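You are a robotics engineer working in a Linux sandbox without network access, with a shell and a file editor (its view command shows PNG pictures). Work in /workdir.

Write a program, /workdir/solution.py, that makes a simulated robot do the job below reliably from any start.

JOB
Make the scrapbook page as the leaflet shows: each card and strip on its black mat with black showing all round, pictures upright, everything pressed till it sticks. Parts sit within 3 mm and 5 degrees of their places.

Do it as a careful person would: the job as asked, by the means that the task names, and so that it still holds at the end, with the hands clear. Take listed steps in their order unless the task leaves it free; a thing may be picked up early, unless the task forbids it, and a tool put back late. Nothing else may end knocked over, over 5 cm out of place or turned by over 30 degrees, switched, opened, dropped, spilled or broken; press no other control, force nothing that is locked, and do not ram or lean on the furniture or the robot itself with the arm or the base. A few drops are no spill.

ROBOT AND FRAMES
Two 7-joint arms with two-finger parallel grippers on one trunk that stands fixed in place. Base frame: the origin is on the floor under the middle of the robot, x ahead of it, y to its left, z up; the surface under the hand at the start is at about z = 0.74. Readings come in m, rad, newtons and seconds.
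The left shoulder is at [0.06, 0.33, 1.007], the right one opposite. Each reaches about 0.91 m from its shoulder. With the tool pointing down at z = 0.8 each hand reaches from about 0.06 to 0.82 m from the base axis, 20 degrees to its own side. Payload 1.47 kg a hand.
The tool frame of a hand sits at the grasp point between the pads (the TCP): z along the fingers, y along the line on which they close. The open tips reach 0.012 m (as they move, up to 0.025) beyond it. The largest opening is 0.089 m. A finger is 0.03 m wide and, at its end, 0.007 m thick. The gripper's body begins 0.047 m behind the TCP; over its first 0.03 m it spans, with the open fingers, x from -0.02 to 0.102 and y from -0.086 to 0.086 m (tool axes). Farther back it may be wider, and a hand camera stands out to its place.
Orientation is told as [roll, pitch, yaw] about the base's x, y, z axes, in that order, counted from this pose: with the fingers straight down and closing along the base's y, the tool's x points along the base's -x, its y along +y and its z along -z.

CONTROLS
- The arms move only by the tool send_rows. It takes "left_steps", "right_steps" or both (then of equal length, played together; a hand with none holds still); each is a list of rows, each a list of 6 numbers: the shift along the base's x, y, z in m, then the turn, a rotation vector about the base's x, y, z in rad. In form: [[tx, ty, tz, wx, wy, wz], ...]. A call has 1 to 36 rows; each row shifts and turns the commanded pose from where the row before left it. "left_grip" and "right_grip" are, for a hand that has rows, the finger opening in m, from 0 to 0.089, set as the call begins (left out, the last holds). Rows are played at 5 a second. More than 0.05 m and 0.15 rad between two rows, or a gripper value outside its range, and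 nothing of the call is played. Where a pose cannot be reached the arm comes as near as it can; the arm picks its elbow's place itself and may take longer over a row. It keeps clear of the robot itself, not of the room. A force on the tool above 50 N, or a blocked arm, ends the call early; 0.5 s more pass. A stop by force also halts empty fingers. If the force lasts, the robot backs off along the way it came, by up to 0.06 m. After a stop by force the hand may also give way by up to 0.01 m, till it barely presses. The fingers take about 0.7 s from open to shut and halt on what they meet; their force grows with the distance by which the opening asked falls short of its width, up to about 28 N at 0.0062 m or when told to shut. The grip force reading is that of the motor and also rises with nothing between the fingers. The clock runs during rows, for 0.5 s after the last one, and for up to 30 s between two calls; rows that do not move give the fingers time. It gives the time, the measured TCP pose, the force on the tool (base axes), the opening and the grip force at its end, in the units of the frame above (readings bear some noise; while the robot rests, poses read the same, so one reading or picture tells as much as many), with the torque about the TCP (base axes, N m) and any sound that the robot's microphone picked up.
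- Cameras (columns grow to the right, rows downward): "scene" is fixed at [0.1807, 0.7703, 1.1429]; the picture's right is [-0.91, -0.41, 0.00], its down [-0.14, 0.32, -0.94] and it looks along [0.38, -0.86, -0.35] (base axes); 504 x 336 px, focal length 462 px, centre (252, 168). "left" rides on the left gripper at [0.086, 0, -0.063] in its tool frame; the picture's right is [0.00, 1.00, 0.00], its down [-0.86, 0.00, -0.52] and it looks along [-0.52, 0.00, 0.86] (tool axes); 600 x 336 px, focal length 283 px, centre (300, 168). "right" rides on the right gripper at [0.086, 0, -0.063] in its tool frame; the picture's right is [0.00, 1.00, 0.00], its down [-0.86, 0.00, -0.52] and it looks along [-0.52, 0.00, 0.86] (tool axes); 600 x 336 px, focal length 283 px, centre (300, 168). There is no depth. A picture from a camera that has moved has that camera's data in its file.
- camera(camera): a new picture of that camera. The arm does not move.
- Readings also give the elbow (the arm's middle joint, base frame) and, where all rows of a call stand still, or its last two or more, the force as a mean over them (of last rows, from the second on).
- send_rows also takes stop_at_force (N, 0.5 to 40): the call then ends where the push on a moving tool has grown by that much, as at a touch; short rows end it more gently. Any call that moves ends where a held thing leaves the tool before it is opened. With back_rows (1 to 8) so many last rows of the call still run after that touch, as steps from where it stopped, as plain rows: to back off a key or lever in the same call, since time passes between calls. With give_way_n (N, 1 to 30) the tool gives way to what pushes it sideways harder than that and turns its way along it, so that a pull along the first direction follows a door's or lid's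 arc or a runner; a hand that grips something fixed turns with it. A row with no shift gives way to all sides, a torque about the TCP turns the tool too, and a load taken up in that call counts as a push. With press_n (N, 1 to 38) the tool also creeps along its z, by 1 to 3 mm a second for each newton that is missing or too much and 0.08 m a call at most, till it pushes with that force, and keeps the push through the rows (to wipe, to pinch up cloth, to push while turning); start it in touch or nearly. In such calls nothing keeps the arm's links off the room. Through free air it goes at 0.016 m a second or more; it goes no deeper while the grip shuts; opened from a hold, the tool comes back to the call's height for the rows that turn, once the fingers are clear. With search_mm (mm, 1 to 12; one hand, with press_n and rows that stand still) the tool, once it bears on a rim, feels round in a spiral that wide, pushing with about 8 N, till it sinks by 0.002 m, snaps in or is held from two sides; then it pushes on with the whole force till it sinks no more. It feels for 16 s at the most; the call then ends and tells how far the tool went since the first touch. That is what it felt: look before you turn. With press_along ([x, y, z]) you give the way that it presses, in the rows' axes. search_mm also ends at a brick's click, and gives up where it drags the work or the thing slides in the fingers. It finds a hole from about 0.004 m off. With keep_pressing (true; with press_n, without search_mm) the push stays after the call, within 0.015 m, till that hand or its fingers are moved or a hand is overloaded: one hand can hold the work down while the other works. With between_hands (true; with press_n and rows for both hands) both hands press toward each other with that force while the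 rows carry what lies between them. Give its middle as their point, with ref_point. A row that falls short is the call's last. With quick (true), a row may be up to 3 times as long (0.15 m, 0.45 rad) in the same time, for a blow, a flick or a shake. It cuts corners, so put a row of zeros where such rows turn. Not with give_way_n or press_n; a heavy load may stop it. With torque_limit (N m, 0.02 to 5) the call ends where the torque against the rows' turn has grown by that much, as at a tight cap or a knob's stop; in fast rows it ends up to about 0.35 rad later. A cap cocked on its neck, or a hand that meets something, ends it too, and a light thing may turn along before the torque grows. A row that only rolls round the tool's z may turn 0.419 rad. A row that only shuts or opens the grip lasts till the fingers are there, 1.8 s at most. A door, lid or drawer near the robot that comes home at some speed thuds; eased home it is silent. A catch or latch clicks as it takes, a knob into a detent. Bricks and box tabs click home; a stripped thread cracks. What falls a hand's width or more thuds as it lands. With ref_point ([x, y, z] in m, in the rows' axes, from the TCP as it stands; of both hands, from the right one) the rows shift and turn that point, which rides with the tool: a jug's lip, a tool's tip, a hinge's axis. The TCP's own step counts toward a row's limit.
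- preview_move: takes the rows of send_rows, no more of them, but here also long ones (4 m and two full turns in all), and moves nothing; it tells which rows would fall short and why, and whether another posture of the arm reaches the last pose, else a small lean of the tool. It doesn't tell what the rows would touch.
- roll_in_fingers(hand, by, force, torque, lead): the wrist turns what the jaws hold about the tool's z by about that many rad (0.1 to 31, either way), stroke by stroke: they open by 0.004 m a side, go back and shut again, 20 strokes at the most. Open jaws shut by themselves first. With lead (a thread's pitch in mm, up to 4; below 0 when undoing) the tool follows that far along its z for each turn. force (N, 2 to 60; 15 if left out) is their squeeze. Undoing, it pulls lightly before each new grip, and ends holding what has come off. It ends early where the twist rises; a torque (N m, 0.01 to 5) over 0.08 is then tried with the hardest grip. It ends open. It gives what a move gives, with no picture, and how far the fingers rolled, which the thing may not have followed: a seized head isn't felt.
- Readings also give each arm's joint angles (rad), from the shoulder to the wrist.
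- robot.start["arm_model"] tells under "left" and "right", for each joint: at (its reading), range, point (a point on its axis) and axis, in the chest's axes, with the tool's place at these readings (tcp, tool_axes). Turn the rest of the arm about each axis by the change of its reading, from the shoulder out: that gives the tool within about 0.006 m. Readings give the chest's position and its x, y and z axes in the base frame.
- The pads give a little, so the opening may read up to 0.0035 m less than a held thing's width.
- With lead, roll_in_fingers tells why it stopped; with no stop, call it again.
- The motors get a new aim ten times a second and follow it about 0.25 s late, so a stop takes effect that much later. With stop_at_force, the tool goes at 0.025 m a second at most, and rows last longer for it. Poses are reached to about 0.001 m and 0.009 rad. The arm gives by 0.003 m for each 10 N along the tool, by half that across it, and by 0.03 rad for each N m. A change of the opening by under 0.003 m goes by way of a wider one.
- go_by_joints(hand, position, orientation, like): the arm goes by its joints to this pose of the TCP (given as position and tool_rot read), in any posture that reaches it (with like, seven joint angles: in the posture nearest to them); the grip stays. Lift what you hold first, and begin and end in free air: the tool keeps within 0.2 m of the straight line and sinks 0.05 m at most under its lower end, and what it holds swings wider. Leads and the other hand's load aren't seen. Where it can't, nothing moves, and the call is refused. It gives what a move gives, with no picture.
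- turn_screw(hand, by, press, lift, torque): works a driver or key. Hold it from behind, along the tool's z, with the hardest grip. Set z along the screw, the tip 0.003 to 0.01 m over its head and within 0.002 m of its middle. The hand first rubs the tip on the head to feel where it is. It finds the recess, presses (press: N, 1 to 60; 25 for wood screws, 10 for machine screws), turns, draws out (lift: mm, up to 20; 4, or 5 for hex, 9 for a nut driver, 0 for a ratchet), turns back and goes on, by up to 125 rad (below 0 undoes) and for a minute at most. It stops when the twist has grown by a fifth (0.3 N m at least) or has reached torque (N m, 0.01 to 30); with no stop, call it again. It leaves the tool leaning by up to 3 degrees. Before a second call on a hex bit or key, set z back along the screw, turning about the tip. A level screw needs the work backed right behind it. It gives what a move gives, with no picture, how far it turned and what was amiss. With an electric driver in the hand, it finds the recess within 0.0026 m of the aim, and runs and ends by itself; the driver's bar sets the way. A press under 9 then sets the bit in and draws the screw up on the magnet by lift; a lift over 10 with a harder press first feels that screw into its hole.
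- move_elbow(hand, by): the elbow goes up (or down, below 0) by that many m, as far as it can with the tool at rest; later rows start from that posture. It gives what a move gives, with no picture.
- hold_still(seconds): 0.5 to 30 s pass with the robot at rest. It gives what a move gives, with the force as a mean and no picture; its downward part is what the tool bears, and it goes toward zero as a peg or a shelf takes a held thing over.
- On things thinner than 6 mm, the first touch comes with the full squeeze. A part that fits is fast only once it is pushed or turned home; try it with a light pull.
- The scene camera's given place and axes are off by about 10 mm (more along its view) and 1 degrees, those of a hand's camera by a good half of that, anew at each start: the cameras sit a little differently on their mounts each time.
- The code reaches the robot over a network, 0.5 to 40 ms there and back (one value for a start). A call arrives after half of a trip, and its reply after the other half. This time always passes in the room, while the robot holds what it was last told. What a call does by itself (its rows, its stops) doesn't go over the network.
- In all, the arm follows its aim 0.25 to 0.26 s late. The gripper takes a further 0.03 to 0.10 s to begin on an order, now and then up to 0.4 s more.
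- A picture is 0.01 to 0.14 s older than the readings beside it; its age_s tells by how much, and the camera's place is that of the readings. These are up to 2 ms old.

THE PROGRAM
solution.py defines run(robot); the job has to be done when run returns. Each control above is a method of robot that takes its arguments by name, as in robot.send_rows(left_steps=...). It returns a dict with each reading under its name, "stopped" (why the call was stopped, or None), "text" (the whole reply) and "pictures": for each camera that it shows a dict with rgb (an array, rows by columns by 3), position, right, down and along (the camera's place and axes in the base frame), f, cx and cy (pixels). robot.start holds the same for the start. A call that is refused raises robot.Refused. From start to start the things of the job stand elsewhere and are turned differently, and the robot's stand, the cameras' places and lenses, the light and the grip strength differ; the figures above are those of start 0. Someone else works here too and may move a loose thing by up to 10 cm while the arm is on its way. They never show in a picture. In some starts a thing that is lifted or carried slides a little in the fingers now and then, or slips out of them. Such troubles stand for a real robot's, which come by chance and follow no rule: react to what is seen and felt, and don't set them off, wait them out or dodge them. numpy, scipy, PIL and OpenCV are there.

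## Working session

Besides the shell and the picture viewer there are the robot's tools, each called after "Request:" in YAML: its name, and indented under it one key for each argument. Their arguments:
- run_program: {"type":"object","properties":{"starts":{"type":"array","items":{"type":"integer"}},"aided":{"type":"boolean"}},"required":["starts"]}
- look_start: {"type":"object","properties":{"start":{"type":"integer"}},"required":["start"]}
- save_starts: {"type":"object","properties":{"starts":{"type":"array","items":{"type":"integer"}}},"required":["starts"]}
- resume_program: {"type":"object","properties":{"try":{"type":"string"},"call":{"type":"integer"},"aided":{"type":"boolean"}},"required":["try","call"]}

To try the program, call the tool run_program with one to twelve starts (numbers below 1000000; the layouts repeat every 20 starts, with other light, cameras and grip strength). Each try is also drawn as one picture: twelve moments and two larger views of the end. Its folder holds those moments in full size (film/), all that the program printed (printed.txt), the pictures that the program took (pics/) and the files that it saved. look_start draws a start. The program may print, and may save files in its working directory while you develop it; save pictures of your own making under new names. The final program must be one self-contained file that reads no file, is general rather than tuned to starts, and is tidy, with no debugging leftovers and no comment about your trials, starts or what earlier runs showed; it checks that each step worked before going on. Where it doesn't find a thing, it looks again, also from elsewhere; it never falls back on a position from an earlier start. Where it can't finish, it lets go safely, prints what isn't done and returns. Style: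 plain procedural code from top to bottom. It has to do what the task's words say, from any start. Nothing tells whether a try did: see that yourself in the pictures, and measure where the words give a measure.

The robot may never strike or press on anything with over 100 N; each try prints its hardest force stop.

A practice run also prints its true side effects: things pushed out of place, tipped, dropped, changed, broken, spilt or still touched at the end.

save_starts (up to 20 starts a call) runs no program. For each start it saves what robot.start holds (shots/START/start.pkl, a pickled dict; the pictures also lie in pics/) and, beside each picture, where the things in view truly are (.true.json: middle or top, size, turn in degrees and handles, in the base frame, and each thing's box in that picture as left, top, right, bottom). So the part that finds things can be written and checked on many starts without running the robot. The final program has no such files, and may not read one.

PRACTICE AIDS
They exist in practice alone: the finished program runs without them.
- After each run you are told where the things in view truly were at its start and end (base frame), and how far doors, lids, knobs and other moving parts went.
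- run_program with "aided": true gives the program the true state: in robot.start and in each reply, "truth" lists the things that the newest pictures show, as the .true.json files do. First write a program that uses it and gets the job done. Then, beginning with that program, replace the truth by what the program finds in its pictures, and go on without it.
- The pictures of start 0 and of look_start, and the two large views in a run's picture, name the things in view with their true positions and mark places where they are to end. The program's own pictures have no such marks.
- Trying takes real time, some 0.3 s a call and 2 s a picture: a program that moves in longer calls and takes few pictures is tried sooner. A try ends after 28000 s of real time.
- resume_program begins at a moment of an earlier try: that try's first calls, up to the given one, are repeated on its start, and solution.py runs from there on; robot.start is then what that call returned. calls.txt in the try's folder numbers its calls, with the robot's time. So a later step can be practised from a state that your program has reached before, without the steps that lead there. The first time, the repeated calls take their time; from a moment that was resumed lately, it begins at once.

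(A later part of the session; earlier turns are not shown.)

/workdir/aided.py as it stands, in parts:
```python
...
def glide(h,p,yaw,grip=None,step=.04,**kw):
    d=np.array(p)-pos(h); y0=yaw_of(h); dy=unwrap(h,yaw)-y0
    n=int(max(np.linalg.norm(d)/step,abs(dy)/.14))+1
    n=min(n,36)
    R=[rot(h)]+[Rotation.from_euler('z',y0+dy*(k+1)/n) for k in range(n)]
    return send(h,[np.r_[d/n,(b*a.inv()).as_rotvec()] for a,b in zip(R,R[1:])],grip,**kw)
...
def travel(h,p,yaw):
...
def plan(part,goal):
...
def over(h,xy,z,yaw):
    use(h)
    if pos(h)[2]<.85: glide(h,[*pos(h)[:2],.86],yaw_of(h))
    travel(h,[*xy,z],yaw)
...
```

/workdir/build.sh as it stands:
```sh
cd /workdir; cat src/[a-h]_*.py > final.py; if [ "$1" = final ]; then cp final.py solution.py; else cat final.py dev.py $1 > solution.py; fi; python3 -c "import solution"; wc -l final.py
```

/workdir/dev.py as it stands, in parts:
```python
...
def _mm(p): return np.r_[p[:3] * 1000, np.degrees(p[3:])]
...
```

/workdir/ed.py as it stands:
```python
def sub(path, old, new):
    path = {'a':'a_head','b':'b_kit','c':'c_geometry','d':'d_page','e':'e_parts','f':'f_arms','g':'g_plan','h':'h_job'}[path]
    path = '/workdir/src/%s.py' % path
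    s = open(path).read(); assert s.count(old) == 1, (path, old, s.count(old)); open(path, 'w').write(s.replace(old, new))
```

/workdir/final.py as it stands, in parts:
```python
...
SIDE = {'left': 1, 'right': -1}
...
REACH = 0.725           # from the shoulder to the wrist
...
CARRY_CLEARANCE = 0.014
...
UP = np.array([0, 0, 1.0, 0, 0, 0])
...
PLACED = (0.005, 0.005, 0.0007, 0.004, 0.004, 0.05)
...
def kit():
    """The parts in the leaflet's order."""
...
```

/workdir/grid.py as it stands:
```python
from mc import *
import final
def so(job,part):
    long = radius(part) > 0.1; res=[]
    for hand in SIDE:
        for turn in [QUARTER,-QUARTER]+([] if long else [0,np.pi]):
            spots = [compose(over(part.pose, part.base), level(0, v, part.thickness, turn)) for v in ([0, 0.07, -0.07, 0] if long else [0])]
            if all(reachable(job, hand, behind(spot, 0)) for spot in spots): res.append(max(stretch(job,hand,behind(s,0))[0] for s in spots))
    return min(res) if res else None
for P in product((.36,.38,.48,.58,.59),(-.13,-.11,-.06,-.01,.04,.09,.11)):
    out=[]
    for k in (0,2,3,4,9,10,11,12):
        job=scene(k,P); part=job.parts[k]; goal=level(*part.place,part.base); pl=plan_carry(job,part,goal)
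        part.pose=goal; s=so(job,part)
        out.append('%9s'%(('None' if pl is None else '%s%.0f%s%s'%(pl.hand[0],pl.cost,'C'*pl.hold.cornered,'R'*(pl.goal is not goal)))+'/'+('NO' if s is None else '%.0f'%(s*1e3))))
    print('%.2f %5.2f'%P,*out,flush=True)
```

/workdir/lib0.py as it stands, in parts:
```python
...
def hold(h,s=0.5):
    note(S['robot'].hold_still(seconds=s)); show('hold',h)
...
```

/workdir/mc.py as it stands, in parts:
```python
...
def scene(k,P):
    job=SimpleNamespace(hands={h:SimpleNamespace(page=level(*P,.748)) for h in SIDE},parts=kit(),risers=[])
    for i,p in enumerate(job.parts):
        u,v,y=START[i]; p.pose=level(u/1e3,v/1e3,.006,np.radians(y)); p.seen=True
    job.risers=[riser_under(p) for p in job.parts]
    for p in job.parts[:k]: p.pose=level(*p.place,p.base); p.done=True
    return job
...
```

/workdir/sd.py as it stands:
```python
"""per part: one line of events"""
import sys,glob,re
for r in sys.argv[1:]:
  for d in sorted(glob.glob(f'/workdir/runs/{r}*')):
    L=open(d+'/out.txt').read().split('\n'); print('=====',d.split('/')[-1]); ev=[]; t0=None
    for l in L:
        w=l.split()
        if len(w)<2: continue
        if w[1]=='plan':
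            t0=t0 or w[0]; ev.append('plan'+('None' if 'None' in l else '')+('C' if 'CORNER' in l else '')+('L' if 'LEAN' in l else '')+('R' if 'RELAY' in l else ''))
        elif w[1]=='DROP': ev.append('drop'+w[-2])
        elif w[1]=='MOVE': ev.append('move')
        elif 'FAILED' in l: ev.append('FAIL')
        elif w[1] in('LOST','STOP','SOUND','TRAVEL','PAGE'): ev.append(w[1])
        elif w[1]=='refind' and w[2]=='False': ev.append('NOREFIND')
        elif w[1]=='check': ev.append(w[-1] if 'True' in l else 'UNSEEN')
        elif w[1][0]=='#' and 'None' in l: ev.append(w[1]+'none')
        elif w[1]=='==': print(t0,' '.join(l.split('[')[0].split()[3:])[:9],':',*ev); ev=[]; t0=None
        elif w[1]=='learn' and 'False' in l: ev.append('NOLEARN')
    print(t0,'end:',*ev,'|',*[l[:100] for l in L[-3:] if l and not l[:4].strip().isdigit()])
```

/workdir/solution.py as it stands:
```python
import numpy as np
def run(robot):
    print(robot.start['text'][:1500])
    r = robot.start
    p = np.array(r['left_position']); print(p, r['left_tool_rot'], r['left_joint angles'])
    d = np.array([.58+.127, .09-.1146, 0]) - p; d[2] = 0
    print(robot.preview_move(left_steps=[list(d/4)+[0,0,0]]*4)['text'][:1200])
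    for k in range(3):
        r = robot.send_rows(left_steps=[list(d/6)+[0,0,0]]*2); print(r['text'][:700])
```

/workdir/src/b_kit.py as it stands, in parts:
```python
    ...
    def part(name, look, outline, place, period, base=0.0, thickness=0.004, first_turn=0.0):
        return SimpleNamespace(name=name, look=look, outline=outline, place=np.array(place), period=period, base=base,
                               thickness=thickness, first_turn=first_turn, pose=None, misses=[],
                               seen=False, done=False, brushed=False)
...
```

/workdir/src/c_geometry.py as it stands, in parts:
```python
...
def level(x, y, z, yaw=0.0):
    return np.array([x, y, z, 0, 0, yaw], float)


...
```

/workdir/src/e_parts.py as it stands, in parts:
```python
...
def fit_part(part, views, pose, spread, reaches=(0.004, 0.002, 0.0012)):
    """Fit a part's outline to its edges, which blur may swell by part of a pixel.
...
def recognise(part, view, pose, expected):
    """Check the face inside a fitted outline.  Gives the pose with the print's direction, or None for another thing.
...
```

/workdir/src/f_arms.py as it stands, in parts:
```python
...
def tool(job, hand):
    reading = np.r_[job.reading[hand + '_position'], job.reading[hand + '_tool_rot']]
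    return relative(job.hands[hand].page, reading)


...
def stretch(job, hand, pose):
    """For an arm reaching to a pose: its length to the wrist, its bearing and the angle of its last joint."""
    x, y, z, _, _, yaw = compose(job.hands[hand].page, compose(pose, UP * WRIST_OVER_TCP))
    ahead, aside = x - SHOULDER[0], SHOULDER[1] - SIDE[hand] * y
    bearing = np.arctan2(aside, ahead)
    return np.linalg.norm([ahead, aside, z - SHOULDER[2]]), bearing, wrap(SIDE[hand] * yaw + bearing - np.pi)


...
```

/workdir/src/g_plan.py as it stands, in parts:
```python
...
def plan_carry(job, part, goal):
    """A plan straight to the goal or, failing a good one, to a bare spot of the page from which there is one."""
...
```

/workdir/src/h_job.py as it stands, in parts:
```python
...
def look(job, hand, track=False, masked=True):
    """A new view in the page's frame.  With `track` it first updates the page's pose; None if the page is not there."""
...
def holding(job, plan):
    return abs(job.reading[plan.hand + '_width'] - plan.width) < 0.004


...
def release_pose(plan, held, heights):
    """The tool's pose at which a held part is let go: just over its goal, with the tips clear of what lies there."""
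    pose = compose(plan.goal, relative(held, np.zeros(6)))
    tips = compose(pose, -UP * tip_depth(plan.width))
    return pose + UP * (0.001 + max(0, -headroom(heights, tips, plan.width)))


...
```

Request:
resume_program:
  try: "058_start67"
  call: 612
  aided: true

```text
start 67: the program ran to its end; ended at 806 s after 4 calls; force stops 0; side effects: lay plane is still touched; picture: runs/059_start67/film.png
truly, at the start (base frame, m): thin black strip middle [0.62, 0.335, 0.756], turned 0.0 degrees; orange pattern strip middle [0.62, 0.28, 0.756], turned 0.0 degrees; small black mat middle [0.695, -0.242, 0.756], turned -90.0 degrees; small beach print middle [0.695, -0.128, 0.756], turned -90.0 degrees; small black mat middle [0.585, -0.242, 0.756], turned -90.0 degrees; motto card middle [0.585, -0.128, 0.756], turned -90.0 degrees; small black mat middle [0.475, -0.242, 0.756], turned -90.0 degrees; small hills print middle [0.475, -0.128, 0.756], turned -90.0 degrees; broad black strip middle [0.62, 0.464, 0.756], turned 0.0 degrees; grey marbled band middle [0.62, 0.396, 0.756], turned 0.0 degrees; gold chipboard star middle [0.462, 0.295, 0.757], turned -90.0 degrees; brown chipboard compass middle [0.46, 0.365, 0.756], turned -90.0 degrees; red chipboard aeroplane middle [0.46, 0.435, 0.757], turned -90.0 degrees; polka-dot album page middle [0.58, 0.09, 0.747], turned -90.0 degrees; pink project board middle [0.58, 0.09, 0.747], turned -90.0 degrees
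truly, at the end (base frame, m): thin black strip middle [0.667, 0.09, 0.75], turned -90.0 degrees; orange pattern strip middle [0.667, 0.089, 0.754], turned -90.0 degrees; small black mat middle [0.591, -0.004, 0.75], turned -89.0 degrees; small beach print middle [0.59, 0.184, 0.754], turned -90.0 degrees; small black mat middle [0.591, 0.09, 0.75], turned -90.0 degrees; motto card middle [0.59, 0.091, 0.754], turned -89.0 degrees; small black mat middle [0.591, 0.184, 0.75], turned -91.0 degrees; small hills print middle [0.591, -0.004, 0.754], turned -89.0 degrees; broad black strip middle [0.512, 0.09, 0.75], turned -90.0 degrees; grey marbled band middle [0.511, 0.089, 0.754], turned -90.0 degrees; gold chipboard star middle [0.462, 0.295, 0.757], turned -90.0 degrees; brown chipboard compass middle [0.46, 0.365, 0.756], turned -90.0 degrees; red chipboard aeroplane middle [0.677, 0.034, 0.775], turned -90.0 degrees; polka-dot album page middle [0.581, 0.09, 0.747], turned -90.0 degrees; pink project board middle [0.58, 0.09, 0.747], turned -90.0 degrees; scrapbook page leaflet middle [0.882, 0.201, 0.873], turned -91.0 degrees
 about the tool's z of: [0.873, -5.411]
chest position: [-0.0001, -0.0002, 1.0071]
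chest axes: [[1.0, 0.0, 0.0], [0.0, 1.0, 0.0], [0.0, 0.0, 1.0]]
[0.6761 0.0352 0.8002] [-0.007, 0.495, 3.136] [0.466, 1.337, 0.541, 0.461, 2.244, -1.047, -2.32]
left hand would fall short: row 1, 2, 3, 4 (row 1: the arm is stretched; short by 0.016 m and 0.0 rad; another posture of the arm reaches the last pose)
t: 804.4
left_position: [0.6762, 0.0353, 0.8003]
left_tool_rot: [-0.007, 0.495, 3.135]
left_ft_force: [-0.6, 1.1, 1.0]
left_wrist_torque: [-0.02, -0.01, 0.01]
left_width: 0.0418
left_finger_force: 27.6
left_joint angles: [0.466, 1.335, 0.539, 0.463, 2.244, -1.047, -2.32]
left_elbow: [0.3117, 0.1743, 1.0322]
left hand out of reach, approached as far as the arm can: row 1 (row 1: the arm is stretched; short by 0.01 m and 0.0 rad)
right_position: [0.2801, -0.3208, 1.0601]
right_tool_rot: [0.004, 0.0, -1.571]
right_ft_force: [0.4, 0.4, 0.5]
right_wrist_torque: [0.0, 0.04, -0.02]
right_width: 0.0888
right_finger_force: 0.0
right_joint angles: [0.058, -0.909, -0.009, 2.478, -0.007, 1.569, -1.518]

t: 805.1
left_position: [0.6762, 0.0353, 0.8004]
left_tool_rot: [-0.007, 0.495, 3.135]
left_ft_force: [0.1, 0.2, 0.0]
left_wrist_torque: [0.01, 0.0, 0.03]
left_width: 0.0418
left_finger_force: 27.6
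left_joint angles: [0.466, 1.335, 0.539, 0.463, 2.244, -1.047, -2.32]
left_elbow: [0.3117, 0.1743, 1.0322]
left hand out of reach, approached as far as the arm can: row 1 (row 1: the arm is stretched; short by 0.012 m and 0.0 rad)
right_position: [0.2801, -0.3208, 1.0601]
right_tool_rot: [0.004, 0.0, -1.571]
right_ft_force: [-0.3, 0.5, 0.2]
right_wrist_torque: [0.0, 0.01, 0.02]
right_width: 0.0888
right_finger_force: 0.0
right_joint angles: [0.058, -0.909, -0.009, 2.478, -0.007, 1.569, -1.518]
rig
t: 805.8
left_position: [0.6764, 0.0345, 0.8004]
left_tool_rot: [-0.005, 0.499, 3.134]
left_ft_force: [-0.4, 0.7, 0.8]
left_wrist_torque: [-0.03, -0.02, -0.02]
left_width: 0.0418
left_finger_force: 27.5
left_joint angles: [0.468, 1.339, 0.546, 0.454, 2.238, -1.049, -2.32]
left_elbow: [0.3092, 0.1723, 1.03]
left hand out of reach, approached as far as the arm can: row 1 (row 1: the arm is stretched; short by 0.01 m and 0.0 rad)
right_position: [0.2801, -0.3208, 1.0601]
right_tool_rot: [0.004, 0.0, -1.571]
right_ft_force: [0.2, -0.3, 0.3]
right_wrist_torque: [0.01, -0.01, 0.01]
right_width: 0.0888
right_finger_force: 0.0
right_joint angles: [0.058, -0.909, -0.009, 2.478, -0.007, 1.569, -1.518]
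```

```bash
cd /workdir; cat mc.py | head -40; cat > grid2.py <<'E'
from mc import *
for P in [(.58,-.06),(.38,-.11),(.53,.04),(.58,.04),(.53,-.01),(.53,-.06),(.58,.09),(.38,.09),(.43,.04),(.53,.09),(.48,-.06),(.38,.04),(.48,-.01),(.48,.09),(.58,-.01)]:
    out=[]
    for k in range(13):
        job=scene(k,P); part=job.parts[k]; goal=level(*part.place,part.base); pl=plan_carry(job,part,goal)
        out.append('%5s'%('None' if pl is None else '%s%.0f%s%s'%(pl.hand[0],pl.cost,'C'*pl.hold.cornered,'R'*(pl.goal is not goal))))
    print('%.2f %5.2f'%P,*out,flush=True)
E
python3 grid2.py; for r in $(grep -l "RELAY" runs/0[2-5]*/out.txt); do python3 sd.py $(basename $(dirname $r)) | grep -E "R( |$)" | sed "s|^|$(basename $(dirname $r)) |" | cut -c1-140; done | tail -40
```

```text
"""Monte Carlo: parts dropped along their way; how often is there a plan?"""
import sys,time
from final import *
from scipy.optimize import linprog
np.set_printoptions(precision=1,suppress=True,linewidth=170)
def mm(p): return np.r_[p[:3]*1000,np.degrees(p[3:])]
START={0:(115,-332,0),1:(5,-332,0),2:(-105,-332,0),3:(40,374,90),4:(40,245,90),5:(115,-218,0),6:(5,-218,0),7:(-105,-218,0),8:(40,306,90),9:(40,190,90),10:(-120,345,0),11:(-120,275,0),12:(-120,205,0)}
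PS=[(.58,-.06),(.38,-.11),(.53,.04),(.58,.04),(.53,-.01),(.53,-.06),(.58,.09),(.38,.09),(.43,.04),(.53,.09),(.48,-.06),(.38,.04),(.48,-.01),(.48,.09),(.58,-.01)]
def scene(k,P):
    job=SimpleNamespace(hands={h:SimpleNamespace(page=level(*P,.748)) for h in SIDE},parts=kit(),risers=[])
    for i,p in enumerate(job.parts):
        u,v,y=START[i]; p.pose=level(u/1e3,v/1e3,.006,np.radians(y)); p.seen=True
    job.risers=[riser_under(p) for p in job.parts]
    for p in job.parts[:k]: p.pose=level(*p.place,p.base); p.done=True
    return job
def rest(part,H,pose):
    pts=np.concatenate([pieces(part.outline*s,.002)[0] for s in np.linspace(.1,1,10)]); w=to_world(pose,pts); h=height_at(H,w)
    r=linprog([1,0,0],A_ub=-np.c_[np.ones(len(pts)),pts[:,:2]],b_ub=-h,bounds=[(None,None),(-.8,.8),(-.8,.8)]).x
    return np.r_[pose[:2],r[0],np.arctan(r[2]),-np.arctan(r[1]),pose[5]]
if __name__=='__main__':
  rng=np.random.default_rng(0)
  for k in map(int,sys.argv[2:]):
    out=[];t0=time.time()
    for n in range(int(sys.argv[1])):
        P=PS[rng.integers(len(PS))]; job=scene(k,P); part=job.parts[k]; f=rng.random(); goal=level(*part.place,part.base)
        pose=part.pose*(1-f)+goal*f+np.r_[rng.normal(size=2)*.008,0,0,0,rng.normal()*.15]
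        part.pose=rest(part,height_map(job,part),pose); plan=plan_carry(job,part,goal)
        bite=plan and grip_at(part,part.pose,plan.hold,height_map(job,part)).bite*1e3
        out.append((bite or 0,plan and plan.hold.cornered,plan and plan.goal is not goal))
        if not bite or bite<2.5: print('  ',part.name,P,mm(part.pose),plan and '%.1f %.1f %s %s'%(bite,plan.cost,plan.hold.cornered,plan.hold.leans))
    b=np.array([o[0] for o in out]); print(part.name,'none',(b==0).sum(),'<2.5',(b<2.5).sum(),'corner',sum(bool(o[1]) for o in out),'relay',sum(bool(o[2]) for o in out),'of',len(b),'%.1f s each'%((time.time()-t0)/len(b)))
0.58 -0.06   r12   r12   r11   l12   l15   r12   r12   r11   l12   r13   l6R    l5    r7
0.38 -0.11   r11   r10   r10   l11   r12   r10   r10    r9   l11   r12    r8    l4    r5
0.53  0.04   r12   r12   r11   l11   l12   r12   r12   r11   l11   l12  l15C    l4    l6
0.58  0.04   r13   r12   r12   l12   l13   r13   r12   r11   l12   l13  l15C    l5    l6
0.53 -0.01   r12   r12   r11   l11   l13   r12   r11   r11   l11   l13  l15C    l4    l6
0.53 -0.06   r12   r11   r11   l11   l13   r12   r11   r11   l12   l13    r9    l5    r6
0.58  0.09   r17   r12   r12   l12   l13   r17   r12   r12   l12   l13  l15C    l4    l6
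0.38  0.09   r12   r11   r10   l10   l11   r12   r11   r10   l10   l11    l9    l3    l5
0.43  0.04   r12   r11   r10   l10   l11   r12   r11   r10   l10   l11   l10    l3    l5
0.53  0.09   r13   r12   r11   l11   l12   r13   r12   r11   l11   l12   l11    l4    l5
0.48 -0.06   r12   r11   r10   l11   l12   r11   r11   r10   l11   l12    r8    l4    r6
0.38  0.04   r12   r11   r10   l10   l11   r11   r11   r10   l10   l11   l10    l3    l5
0.48 -0.01   r12   r11   r11   l11   l12   r12   r11   r10   l11   l12  l15C    l4    l6
0.48  0.09   r12   r12   r11   l11   l12   r12   r12   r11   l11   l12   l10    l4    l5
0.58 -0.01   r13   r12   r11   l12   l13   r12   r12   r11   l12   l13  l16C    l5    l6
023_start7 852 aeroplane : planR 303.3 plan 1.0 2.0
032_start3 845 end: planR 302.4 plan FAIL plan STOP LOST planNone | Stopped: no hand can take the aeroplane to its place Not done: aeroplane
037_start10 1182 aeroplane : plan drop0.79 planCLR 269.5 plan 0.9 5.0 plan 1.1 0.9
037_start3 321 right mat : plan drop0.35 planCLR 165.9 plan 1.1 0.9
038_start1 1238 aeroplane : plan TRAVEL FAIL plan TRAVEL FAIL plan TRAVEL FAIL planC TRAVEL FAIL plan TRAVEL FAIL plan TRAVEL drop0.08 planR
043_start20 884 aeroplane : planC TRAVEL FAIL planC TRAVEL FAIL planR 301.8 plan 0.7 0.5
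043_start34 883 aeroplane : planC TRAVEL FAIL planC TRAVEL FAIL planR STOP LOST plan 1.4 #73none #74none UNSEEN 17.1 plan 1.1 1.4
045_start40 1031 aeroplane : planR 302.0 plan 1.4 1.2
050_start41 1319 aeroplane : 0.8 0.7 0.7 0.7 0.7 1.0 0.9 1.0 0.9 0.9 #36none #37none UNSEEN planCR FAIL planCLR 269.4 plan 1.2 1.4
050_start41 1760 aeroplane : #57none #58none UNSEEN planCR FAIL planCLR 269.3 plan 3.0 plan 0.8 0.9
054_start52 887 aeroplane : 1.3 1.2 1.1 1.0 0.9 0.9 0.9 0.9 0.8 0.8 0.7 0.7 0.6 0.7 0.6 0.6 #36none #37none UNSEEN 2.5 2.5 2.6 2.5 2.6 2.6 2
056_start52 515 aeroplane : #27none #28none UNSEEN #29none #30none UNSEEN #31none #32none UNSEEN plan FAIL plan FAIL planCR 269.7 plan 0.3 0
058_start67 784 aeroplane : planC 51.7 planR FAIL plan 0.8 1.1
```

```bash
cd /workdir; for d in runs/0[2-5]*; do [ -f $d/out.txt ] && python3 sd.py $(basename $d) | grep -E "aeroplane : planC" | head -1 | sed "s|^|$(basename $d) |" | cut -c1-130; done; grep -h -A3 "plan aeroplane left 11 CORNER" runs/0[2-5]*/out.txt | grep -E "picked|FAILED" | cut -c1-120 | tail -20
```

```text
037_start3 1234 aeroplane : planC 0.3 0.5
043_start20 884 aeroplane : planC TRAVEL FAIL planC TRAVEL FAIL planR 301.8 plan 0.7 0.5
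043_start23 838 aeroplane : planC 0.7 0.8
043_start25 822 aeroplane : planC 0.6 TRAVEL 0.9
043_start34 883 aeroplane : planC TRAVEL FAIL planC TRAVEL FAIL planR STOP LOST plan 1.4 #73none #74none UNSEEN 17.1 plan 1.1 1.4
043_start38 833 aeroplane : planC 1.2 0.8
058_start58 907 aeroplane : planC 0.4 0.6
058_start67 784 aeroplane : planC 51.7 planR FAIL plan 0.8 1.1
1256  picked 0.0422 26.9 [ 11.9  -0.1 -23.6   0.   29.  179.8]
1220  picked 0.0421 27.5 [  13.    -0.1  -23.9   -0.1   28.8 -179.9]
 858  picked 0.0419 27.7 [  12.7   -0.1  -25.9   -0.    28.5 -179.8]
 842  picked 0.0419 23.2 [ 13.9  -0.1 -24.5   0.1  28.7 179.9]
 859  picked 0.0419 27.6 [  14.3   -0.1  -25.     0.3   28.5 -179.7]
 826  picked 0.042 25.7 [ 13.   -0.1 -25.8  -0.4  28.5 179.9]
 848  picked 0.042 27.3 [ 12.8  -0.1 -25.8   0.   28.6 180. ]
 925  picked 0.042 27.7 [  13.    -0.1  -25.4    0.    28.8 -179.7]
 806  picked 0.042 23.4 [ 13.   -0.1 -24.8  -0.4  28.1 179.6]
```

```bash
cd /workdir; python3 - <<'E'
from ed import sub
sub('f','"""Go high over the work to a level pose, with the elbow upright."""','"""Go by the joints to a pose high over the work, with the elbow upright."""')
sub('h','''    above = release_pose(plan, held, heights)
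    glide(job, plan.hand, above + UP * (heights.max() + CARRY_CLEARANCE - plan.goal[2]))
    if holding(job, plan):
        glide(job, plan.hand, above + UP * 0.004, 0.005, stop_at_force=3)
    return look(job, plan.hand, track=True, masked=part.look == 'black') if holding(job, plan) else None
''','''    hand, release = plan.hand, release_pose(plan, held, heights)
    above = release + UP * (heights.max() + CARRY_CLEARANCE - plan.goal[2])
    if glide(job, hand, above) and np.linalg.norm(tool(job, hand)[:3] - above[:3]) > 0.01:
        # The arm has slipped into a posture with less reach.
        travel(job, hand, above + UP * 0.08)
        glide(job, hand, above)
    if holding(job, plan):
        glide(job, hand, release + UP * 0.004, 0.005, stop_at_force=3)
    return look(job, hand, track=True, masked=part.look == 'black') if holding(job, plan) else None
''')
sub('h','''        if fit_part(part, [look(job, hand)], part.pose, np.array(PLACED))[1].max() < 0.55:
            return False
    return True
''','''        view = look(job, hand)
        pose, shares = fit_part(part, [view], part.pose, np.array(PLACED))
        if shares.max() < 0.4:
            return False
    return recognise(part, view, pose, True) is not None
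''')
E
cat > xt.py <<'E'
def run(robot):
    hands = {hand: SimpleNamespace(page=level(0.58, .09, .748), mount=np.zeros(7), mosaic=None, parked=False) for hand in SIDE}
    job = SimpleNamespace(robot=robot, reading=robot.start, hands=hands, parts=kit(), risers=[]); _J[0] = job
    above = tool(job, 'left'); above[:2] += np.array([127, -114.6]) / 1e3 - np.array([.097, -.056])
    print(glide(job, 'left', above), job.reading['stopped'], _mm(tool(job, 'left') - above))
    travel(job, 'left', above + UP * .08); print(_mm(tool(job, 'left') - above), job.reading['left_joint angles'], job.reading['left_width'])
    glide(job, 'left', above); print(_mm(tool(job, 'left') - above), job.reading['left_joint angles'], job.reading['left_width'])
    glide(job, 'left', above - UP * .02, .005, stop_at_force=3); print(_mm(tool(job, 'left') - above), job.reading['left_joint angles'], job.reading['left_width'])
E
sh build.sh xt.py
```

```text
1194 final.py
```

Request:
resume_program:
  try: "058_start67"
  call: 612
  aided: true

```text
start 67: the program ran to its end; ended at 808 s after 6 calls; force stops 0; side effects: lay plane is still touched; picture: runs/060_start67/film.png
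truly, at the start (base frame, m): thin black strip middle [0.62, 0.335, 0.756], turned 0.0 degrees; orange pattern strip middle [0.62, 0.28, 0.756], turned 0.0 degrees; small black mat middle [0.695, -0.242, 0.756], turned -90.0 degrees; small beach print middle [0.695, -0.128, 0.756], turned -90.0 degrees; small black mat middle [0.585, -0.242, 0.756], turned -90.0 degrees; motto card middle [0.585, -0.128, 0.756], turned -90.0 degrees; small black mat middle [0.475, -0.242, 0.756], turned -90.0 degrees; small hills print middle [0.475, -0.128, 0.756], turned -90.0 degrees; broad black strip middle [0.62, 0.464, 0.756], turned 0.0 degrees; grey marbled band middle [0.62, 0.396, 0.756], turned 0.0 degrees; gold chipboard star middle [0.462, 0.295, 0.757], turned -90.0 degrees; brown chipboard compass middle [0.46, 0.365, 0.756], turned -90.0 degrees; red chipboard aeroplane middle [0.46, 0.435, 0.757], turned -90.0 degrees; polka-dot album page middle [0.58, 0.09, 0.747], turned -90.0 degrees; pink project board middle [0.58, 0.09, 0.747], turned -90.0 degrees
truly, at the end (base frame, m): thin black strip middle [0.667, 0.09, 0.75], turned -90.0 degrees; orange pattern strip middle [0.667, 0.089, 0.754], turned -90.0 degrees; small black mat middle [0.591, -0.004, 0.75], turned -89.0 degrees; small beach print middle [0.59, 0.184, 0.754], turned -90.0 degrees; small black mat middle [0.591, 0.09, 0.75], turned -90.0 degrees; motto card middle [0.59, 0.091, 0.754], turned -89.0 degrees; small black mat middle [0.591, 0.184, 0.75], turned -91.0 degrees; small hills print middle [0.591, -0.004, 0.754], turned -89.0 degrees; broad black strip middle [0.512, 0.09, 0.75], turned -90.0 degrees; grey marbled band middle [0.511, 0.089, 0.754], turned -90.0 degrees; gold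 chipboard star middle [0.462, 0.295, 0.757], turned -90.0 degrees; brown chipboard compass middle [0.46, 0.365, 0.756], turned -90.0 degrees; red chipboard aeroplane middle [0.676, 0.034, 0.803], turned -90.0 degrees; polka-dot album page middle [0.581, 0.09, 0.747], turned -90.0 degrees; pink project board middle [0.58, 0.09, 0.747], turned -90.0 degrees; scrapbook page leaflet middle [0.882, 0.201, 0.873], turned -91.0 degrees
True None [-29.9  58.7   0.1   0.    0.   -0.1]
 806    TRAVEL SHORT [ 126.1 -113.4  132.2   -0.4   28.4  179.7] [  94.7  -54.6   82.1    0.    28.6 -179.9]
[ -31.4   58.8   29.9    0.4    0.2 -359.6] [0.449, 1.325, 0.714, 0.426, 2.091, -1.129, -2.321] 0.0418
[ -31.3   58.2   29.9    0.4    0.3 -359.6] [0.447, 1.323, 0.717, 0.433, 2.086, -1.126, -2.316] 0.0418
[ -31.1   57.4   28.9    0.4    0.5 -359.6] [0.445, 1.323, 0.724, 0.44, 2.075, -1.122, -2.309] 0.0418
```

```bash
cd /workdir; cat > xt.py <<'E'
def run(robot):
    np.set_printoptions(precision=3)
    hands = {hand: SimpleNamespace(page=level(0.58, .09, .748), mount=np.zeros(7), mosaic=None, parked=False) for hand in SIDE}
    job = SimpleNamespace(robot=robot, reading=robot.start, hands=hands, parts=kit(), risers=[]); _J[0] = job
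    print([k for k in robot.start])
    above = tool(job, 'left'); above[:2] += np.array([127, -114.6]) / 1e3 - np.array([.097, -.056])
    g = robot.go_by_joints
    class R:
        Refused = robot.Refused; start = robot.start; send_rows = staticmethod(robot.send_rows)
        def go_by_joints(self, **k):
            print('ask', {a: np.round(b, 3) if a != 'hand' else b for a, b in k.items()})
            try: r = g(**k); print(r['text'][:600]); return r
            except robot.Refused as e: print('REFUSED', e); raise
    job.robot = R()
    travel(job, 'left', above + UP * .08); print(_mm(tool(job, 'left') - above), job.reading['left_joint angles'], job.reading['left_width'])
E
sh build.sh xt.py
```

```text
1194 final.py
```

Request:
resume_program:
  try: "058_start67"
  call: 612
  aided: true

```text
start 67: the program ran to its end; ended at 806 s after 3 calls; force stops 0; side effects: lay plane is still touched; picture: runs/061_start67/film.png
truly, at the start (base frame, m): thin black strip middle [0.62, 0.335, 0.756], turned 0.0 degrees; orange pattern strip middle [0.62, 0.28, 0.756], turned 0.0 degrees; small black mat middle [0.695, -0.242, 0.756], turned -90.0 degrees; small beach print middle [0.695, -0.128, 0.756], turned -90.0 degrees; small black mat middle [0.585, -0.242, 0.756], turned -90.0 degrees; motto card middle [0.585, -0.128, 0.756], turned -90.0 degrees; small black mat middle [0.475, -0.242, 0.756], turned -90.0 degrees; small hills print middle [0.475, -0.128, 0.756], turned -90.0 degrees; broad black strip middle [0.62, 0.464, 0.756], turned 0.0 degrees; grey marbled band middle [0.62, 0.396, 0.756], turned 0.0 degrees; gold chipboard star middle [0.462, 0.295, 0.757], turned -90.0 degrees; brown chipboard compass middle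 [0.46, 0.365, 0.756], turned -90.0 degrees; red chipboard aeroplane middle [0.46, 0.435, 0.757], turned -90.0 degrees; polka-dot album page middle [0.58, 0.09, 0.747], turned -90.0 degrees; pink project board middle [0.58, 0.09, 0.747], turned -90.0 degrees
truly, at the end (base frame, m): thin black strip middle [0.667, 0.09, 0.75], turned -90.0 degrees; orange pattern strip middle [0.667, 0.089, 0.754], turned -90.0 degrees; small black mat middle [0.591, -0.004, 0.75], turned -89.0 degrees; small beach print middle [0.59, 0.184, 0.754], turned -90.0 degrees; small black mat middle [0.591, 0.09, 0.75], turned -90.0 degrees; motto card middle [0.59, 0.091, 0.754], turned -89.0 degrees; small black mat middle [0.591, 0.184, 0.75], turned -91.0 degrees; small hills print middle [0.591, -0.004, 0.754], turned -89.0 degrees; broad black strip middle [0.512, 0.09, 0.75], turned -90.0 degrees; grey marbled band middle [0.511, 0.089, 0.754], turned -90.0 degrees; gold chipboard star middle [0.462, 0.295, 0.757], turned -90.0 degrees; brown chipboard compass middle [0.46, 0.365, 0.756], turned -90.0 degrees; red chipboard aeroplane middle [0.674, 0.038, 0.826], turned -90.0 degrees; polka-dot album page middle [0.581, 0.09, 0.747], turned -90.0 degrees; pink project board middle [0.58, 0.09, 0.747], turned -90.0 degrees; scrapbook page leaflet middle [0.882, 0.201, 0.873], turned -91.0 degrees
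['stopped', 'text', 't', 'left_position', 'left_tool_rot', 'left_ft_force', 'left_wrist_torque', 'left_width', 'left_finger_force', 'left_joint angles', 'left_elbow', 'left hand out of reach, approached as far as the arm can', 'right_position', 'right_tool_rot', 'right_ft_force', 'right_wrist_torque', 'right_width', 'right_finger_force', 'right_joint angles', 'right_elbow', "left joints allow a turn about the tool's z of", 'chest position', 'chest axes', 'truth', 'pictures', 'arm_model']
ask {'hand': 'left', 'position': array([ 0.706, -0.023,  0.88 ]), 'orientation': array([-0.007,  0.495,  3.136]), 'like': array([ 0.549,  0.74 ,  0.   ,  1.384, -0.438,  0.635,  0.851])}
REFUSED it found no way there; nothing moved
 806    TRAVEL SHORT [ 126.1   -113.4    132.2     -0.401   28.361  179.68 ] [ 92.8   -52.    103.8    -0.229  28.705 179.977]
[-33.3    61.4    51.6     0.172   0.344   0.297] [0.463, 1.292, 0.634, 0.401, 2.187, -1.148, -2.36] 0.0418
```

```bash
cd /workdir; python3 - <<'E'
from ed import sub
sub('h','''    above = release + UP * (heights.max() + CARRY_CLEARANCE - plan.goal[2])
    if glide(job, hand, above) and np.linalg.norm(tool(job, hand)[:3] - above[:3]) > 0.01:
        # The arm has slipped into a posture with less reach.
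        travel(job, hand, above + UP * 0.08)
        glide(job, hand, above)
''','''    glide(job, hand, release + UP * (heights.max() + CARRY_CLEARANCE - plan.goal[2]))
''')
sub('f','''    length, _, wrist = stretch(job, hand, pose)
    body =''','''    length, _, wrist = stretch(job, hand, pose)
    # Leaning outward gains no sure reach, for the wrist can flip over on the way.
    longest = max(length, stretch(job, hand, over(pose, pose[2]))[0])
    body =''')
sub('f','return 0.15 < length < REACH and','return length > 0.15 and longest < REACH and')
E
sh build.sh; python3 grid2.py | awk '{print $1,$2,$13,$14,$15}' | tr '\n' ';'; echo; python3 grid.py
```

```text
1192 final.py
0.58 -0.06 l6R l5 r7;0.38 -0.11 r8 l4 r5;0.53 0.04 l15C l4 l6;0.58 0.04 l6R l5 l6;0.53 -0.01 l5R l4 l6;0.53 -0.06 r9 l5 r6;0.58 0.09 l5R l4 l6;0.38 0.09 l9 l3 l5;0.43 0.04 l10 l3 l5;0.53 0.09 l11 l4 l5;0.48 -0.06 r8 l4 r6;0.38 0.04 l10 l3 l5;0.48 -0.01 l15C l4 l6;0.48 0.09 l10 l4 l5;0.58 -0.01 l6R l5 l6;
0.36 -0.13   r11/428    r9/328   l11/355   r12/471   r11/472    r7/436    l4/357    r5/198
0.36 -0.11   r11/442    r9/335   l11/371   r12/483   r11/483    r8/440    l4/374    r5/208
0.36 -0.06   r11/429   r10/357   l10/411   l12/515   l12/515    l8/455    l4/331    r6/239
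0.36 -0.01   r11/396   r10/384   l10/453   l11/549   l11/549    r8/474    l3/290    l5/275
0.36  0.04   r11/367   r10/415    l9/428   l11/528   l11/528   l10/498    l3/252    l5/314
0.36  0.09   r12/343   r10/450   l10/386   l10/495   l11/496    l9/525    l3/219    l5/357
0.36  0.11   r12/335   r10/442   l10/371   l10/483   l10/483    l9/537    l3/208    l4/374
0.38 -0.13   r11/442    r9/347   l11/368   r12/488   r11/488  r15C/455    l4/367    r5/216
0.38 -0.11   r11/456   r10/354   l11/383   r12/499   r12/499    r8/460    l4/384    r5/225
0.38 -0.06   r11/444   r10/374   l10/422   l12/530   l12/530    r8/474    l4/342    r6/254
0.38 -0.01   r11/412   r10/400   l10/464   l11/563   l11/563    r8/492    l3/303    l5/288
0.38  0.04   r12/384   r10/431   l10/439   l11/543   l11/543   l10/515    l3/267    l5/326
0.38  0.09   r12/361   r10/464   l10/399   l11/511   l11/511    l9/542    l3/236    l5/367
0.38  0.11   r12/354   r10/456   l10/383   l11/499   l11/499    l9/553    l3/225    l5/384
0.48 -0.13   r12/521   r10/443   l12/442   r13/574   r12/574  r15C/554    l5/429    r6/310
0.48 -0.11   r12/533   r10/448   l11/455   r13/583   r12/584  r16C/557    l5/444    r6/316
0.48 -0.06   r12/522   r10/465   l11/488   l12/610   l12/610    r8/569    l4/408    r6/337
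0.48 -0.01   r12/496   r11/486   l11/524   l12/639   l12/639  l15C/585    l4/375    l6/363
0.48  0.04   r12/473   r11/511   l11/502   l12/621   l12/621  l15C/604    l4/347    l5/394
0.48  0.09   r12/454   r11/540   l11/468   l12/594   l12/594   l10/627    l4/324    l5/429
0.48  0.11   r13/448   r11/533   l11/455   l12/583   l12/584   l10/637    l4/316    l5/444
0.58 -0.13   r12/606   r11/541   l12/525   r13/664   r13/664  r16C/653    l5/503    r6/406
0.58 -0.11   r12/616   r11/545   l12/536   r13/672   r13/672  r16C/656    l5/516    r6/411
0.58 -0.06   r12/607   r11/559   l12/564   l15/695   r13/695   l6R/666    l5/485    r7/427
0.58 -0.01   r13/585   r11/576   l12/596   l13/721   l13/721   l6R/679    l5/458    l6/449
0.58  0.04   r13/565   r12/598   l12/577   l13/705   l13/705   l6R/696    l5/435    l6/474
0.58  0.09   r17/550   r12/622   l12/547   l13/681   l13/681   l5R/716    l4/417    l6/503
0.58  0.11  r15R/545   r12/616   l12/536   l12/672   l13/672   l6R/724    l4/411    l6/516
0.59 -0.13   r13/615   r11/551   l12/534   r13/673   r13/673  r16C/663    l6/511    r6/416
0.59 -0.11   r13/625   r11/555   l12/544   r14/681   r13/681  r16C/666    l5/523    r6/421
0.59 -0.06   r12/616   r11/568   l12/572   l15/704   r14/704   l6R/675    l5/493    r7/437
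0.59 -0.01   r13/594   r12/586   l12/603    l13/NO    l13/NO   l6R/689    l5/467    l6/457
0.59  0.04   r13/575   r12/607   l12/584   l13/714   l13/714   l6R/705    l5/444    l6/482
0.59  0.09  r15R/560   r12/631   l12/555   l13/690   l13/690   l6R/725    l5/427    l6/511
0.59  0.11  r15R/555   r12/625   l12/544   l13/681   l13/681   None/NO    l5/421    l6/523
```

```bash
cd /workdir; python3 - <<'E'
from ed import sub
sub('g','best.cost < 22:','best.cost < 14:')
sub('g','first.cost += second.cost - 8','first.cost += second.cost')
E
sh build.sh; sed -i "s/'%s%.0f%s%s'/'%s%.1f%s%s'/; s/'%5s'/'%7s'/" grid2.py; time python3 grid2.py; python3 mc.py 14 10 11 12 0 5 9
```

```text
1192 final.py
0.58 -0.06   r12.3   r11.7   r11.3   l11.9   l15.4   r12.2   r11.6   r11.1   l11.9   r13.4  l13.9R    l5.1    r6.7
0.38 -0.11   r10.7   r10.0    r9.5   l10.8   r12.0   r10.4    r9.7    r9.2   l10.9   r11.6    r7.7    l4.1    r5.3
0.53  0.04   r12.5   r11.8   r11.2   l11.3   l12.3   r12.3   r11.6   r11.0   l11.3   l12.4  l12.8R    l4.2    l5.8
0.58  0.04   r12.8   r12.2   r11.6   l11.8   l12.8   r12.7   r12.0   r11.4   l11.8   l12.8  l13.6R    l4.7    l6.1
0.53 -0.01   r12.2   r11.6   r11.0   l11.2   l12.6   r12.0   r11.4   r10.8   l11.3   l12.6  l12.9R    l4.4    l6.1
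0.53 -0.06   r11.9   r11.3   r10.9   l11.5   l12.9   r11.8   r11.1   r10.6   l11.5   l12.9    r8.6    l4.7    r6.4
0.58  0.09   r17.0   r12.4   r11.8   l11.8   l12.6   r16.8   r12.3   r11.6   l11.8   l12.6  l13.5R    l4.5    l5.7
0.38  0.09   r11.9   r11.1   r10.2    l9.7   l10.7   r11.7   r10.8    r9.9    l9.7   l10.7    l9.3    l2.9    l4.7
0.43  0.04   r11.8   r11.1   r10.4   l10.2   l11.4   r11.7   r10.9   r10.1   l10.2   l11.5   l10.2    l3.5    l5.2
0.53  0.09   r12.8   r12.1   r11.4   l11.3   l12.1   r12.6   r11.9   r11.2   l11.3   l12.1   l10.7    l4.0    l5.4
0.48 -0.06   r11.5   r10.9   r10.5   l11.1   l12.4   r11.4   r10.7   r10.2   l11.1   l12.5    r8.4    l4.3    r6.1
0.38  0.04   r11.6   r10.8   r10.0    l9.6   l11.0   r11.4   r10.5    r9.6    l9.6   l11.0    l9.8    l3.1    l5.0
0.48 -0.01   r11.8   r11.2   r10.6   l10.7   l12.1   r11.7   r11.0   r10.3   l10.8   l12.2  l12.2R    l4.0    l5.8
0.48  0.09   r12.5   r11.7   r11.0   l10.8   l11.6   r12.3   r11.5   r10.7   l10.8   l11.7   l10.3    l3.6    l5.1
0.58 -0.01   r12.5   r12.0   r11.5   l11.7   l13.0   r12.4   r11.8   r11.2   l11.8   l13.1  l13.7R    l4.9    l6.4
   aeroplane (0.58, -0.01) [54.4  5.3  4.8 13.5  6.1 -2.7] 2.3 24.7 True 1
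   aeroplane (0.48, -0.01) [51.1 21.8  5.  14.2  8.2 -1.8] 2.3 23.6 True 1
   aeroplane (0.48, 0.09) [ 64.7 -16.8   4.7  13.2 -17.9   5.6] 1.6 27.8 True 1
aeroplane none 0 <2.5 3 corner 7 relay 5 of 14 0.6 s each
compass none 0 <2.5 0 corner 6 relay 0 of 14 0.1 s each
star none 0 <2.5 0 corner 0 relay 0 of 14 0.1 s each
left mat none 0 <2.5 0 corner 0 relay 0 of 14 0.7 s each
beach print none 0 <2.5 0 corner 0 relay 0 of 14 0.4 s each
   orange strip (0.53, -0.01) [ 47.8 137.6   4.7  -0.   22.3  81.2] 2.4 25.1 False 1
orange strip none 0 <2.5 1 corner 0 relay 0 of 14 0.4 s each
real	0m28.389s
user	0m28.524s
sys	0m0.060s
```

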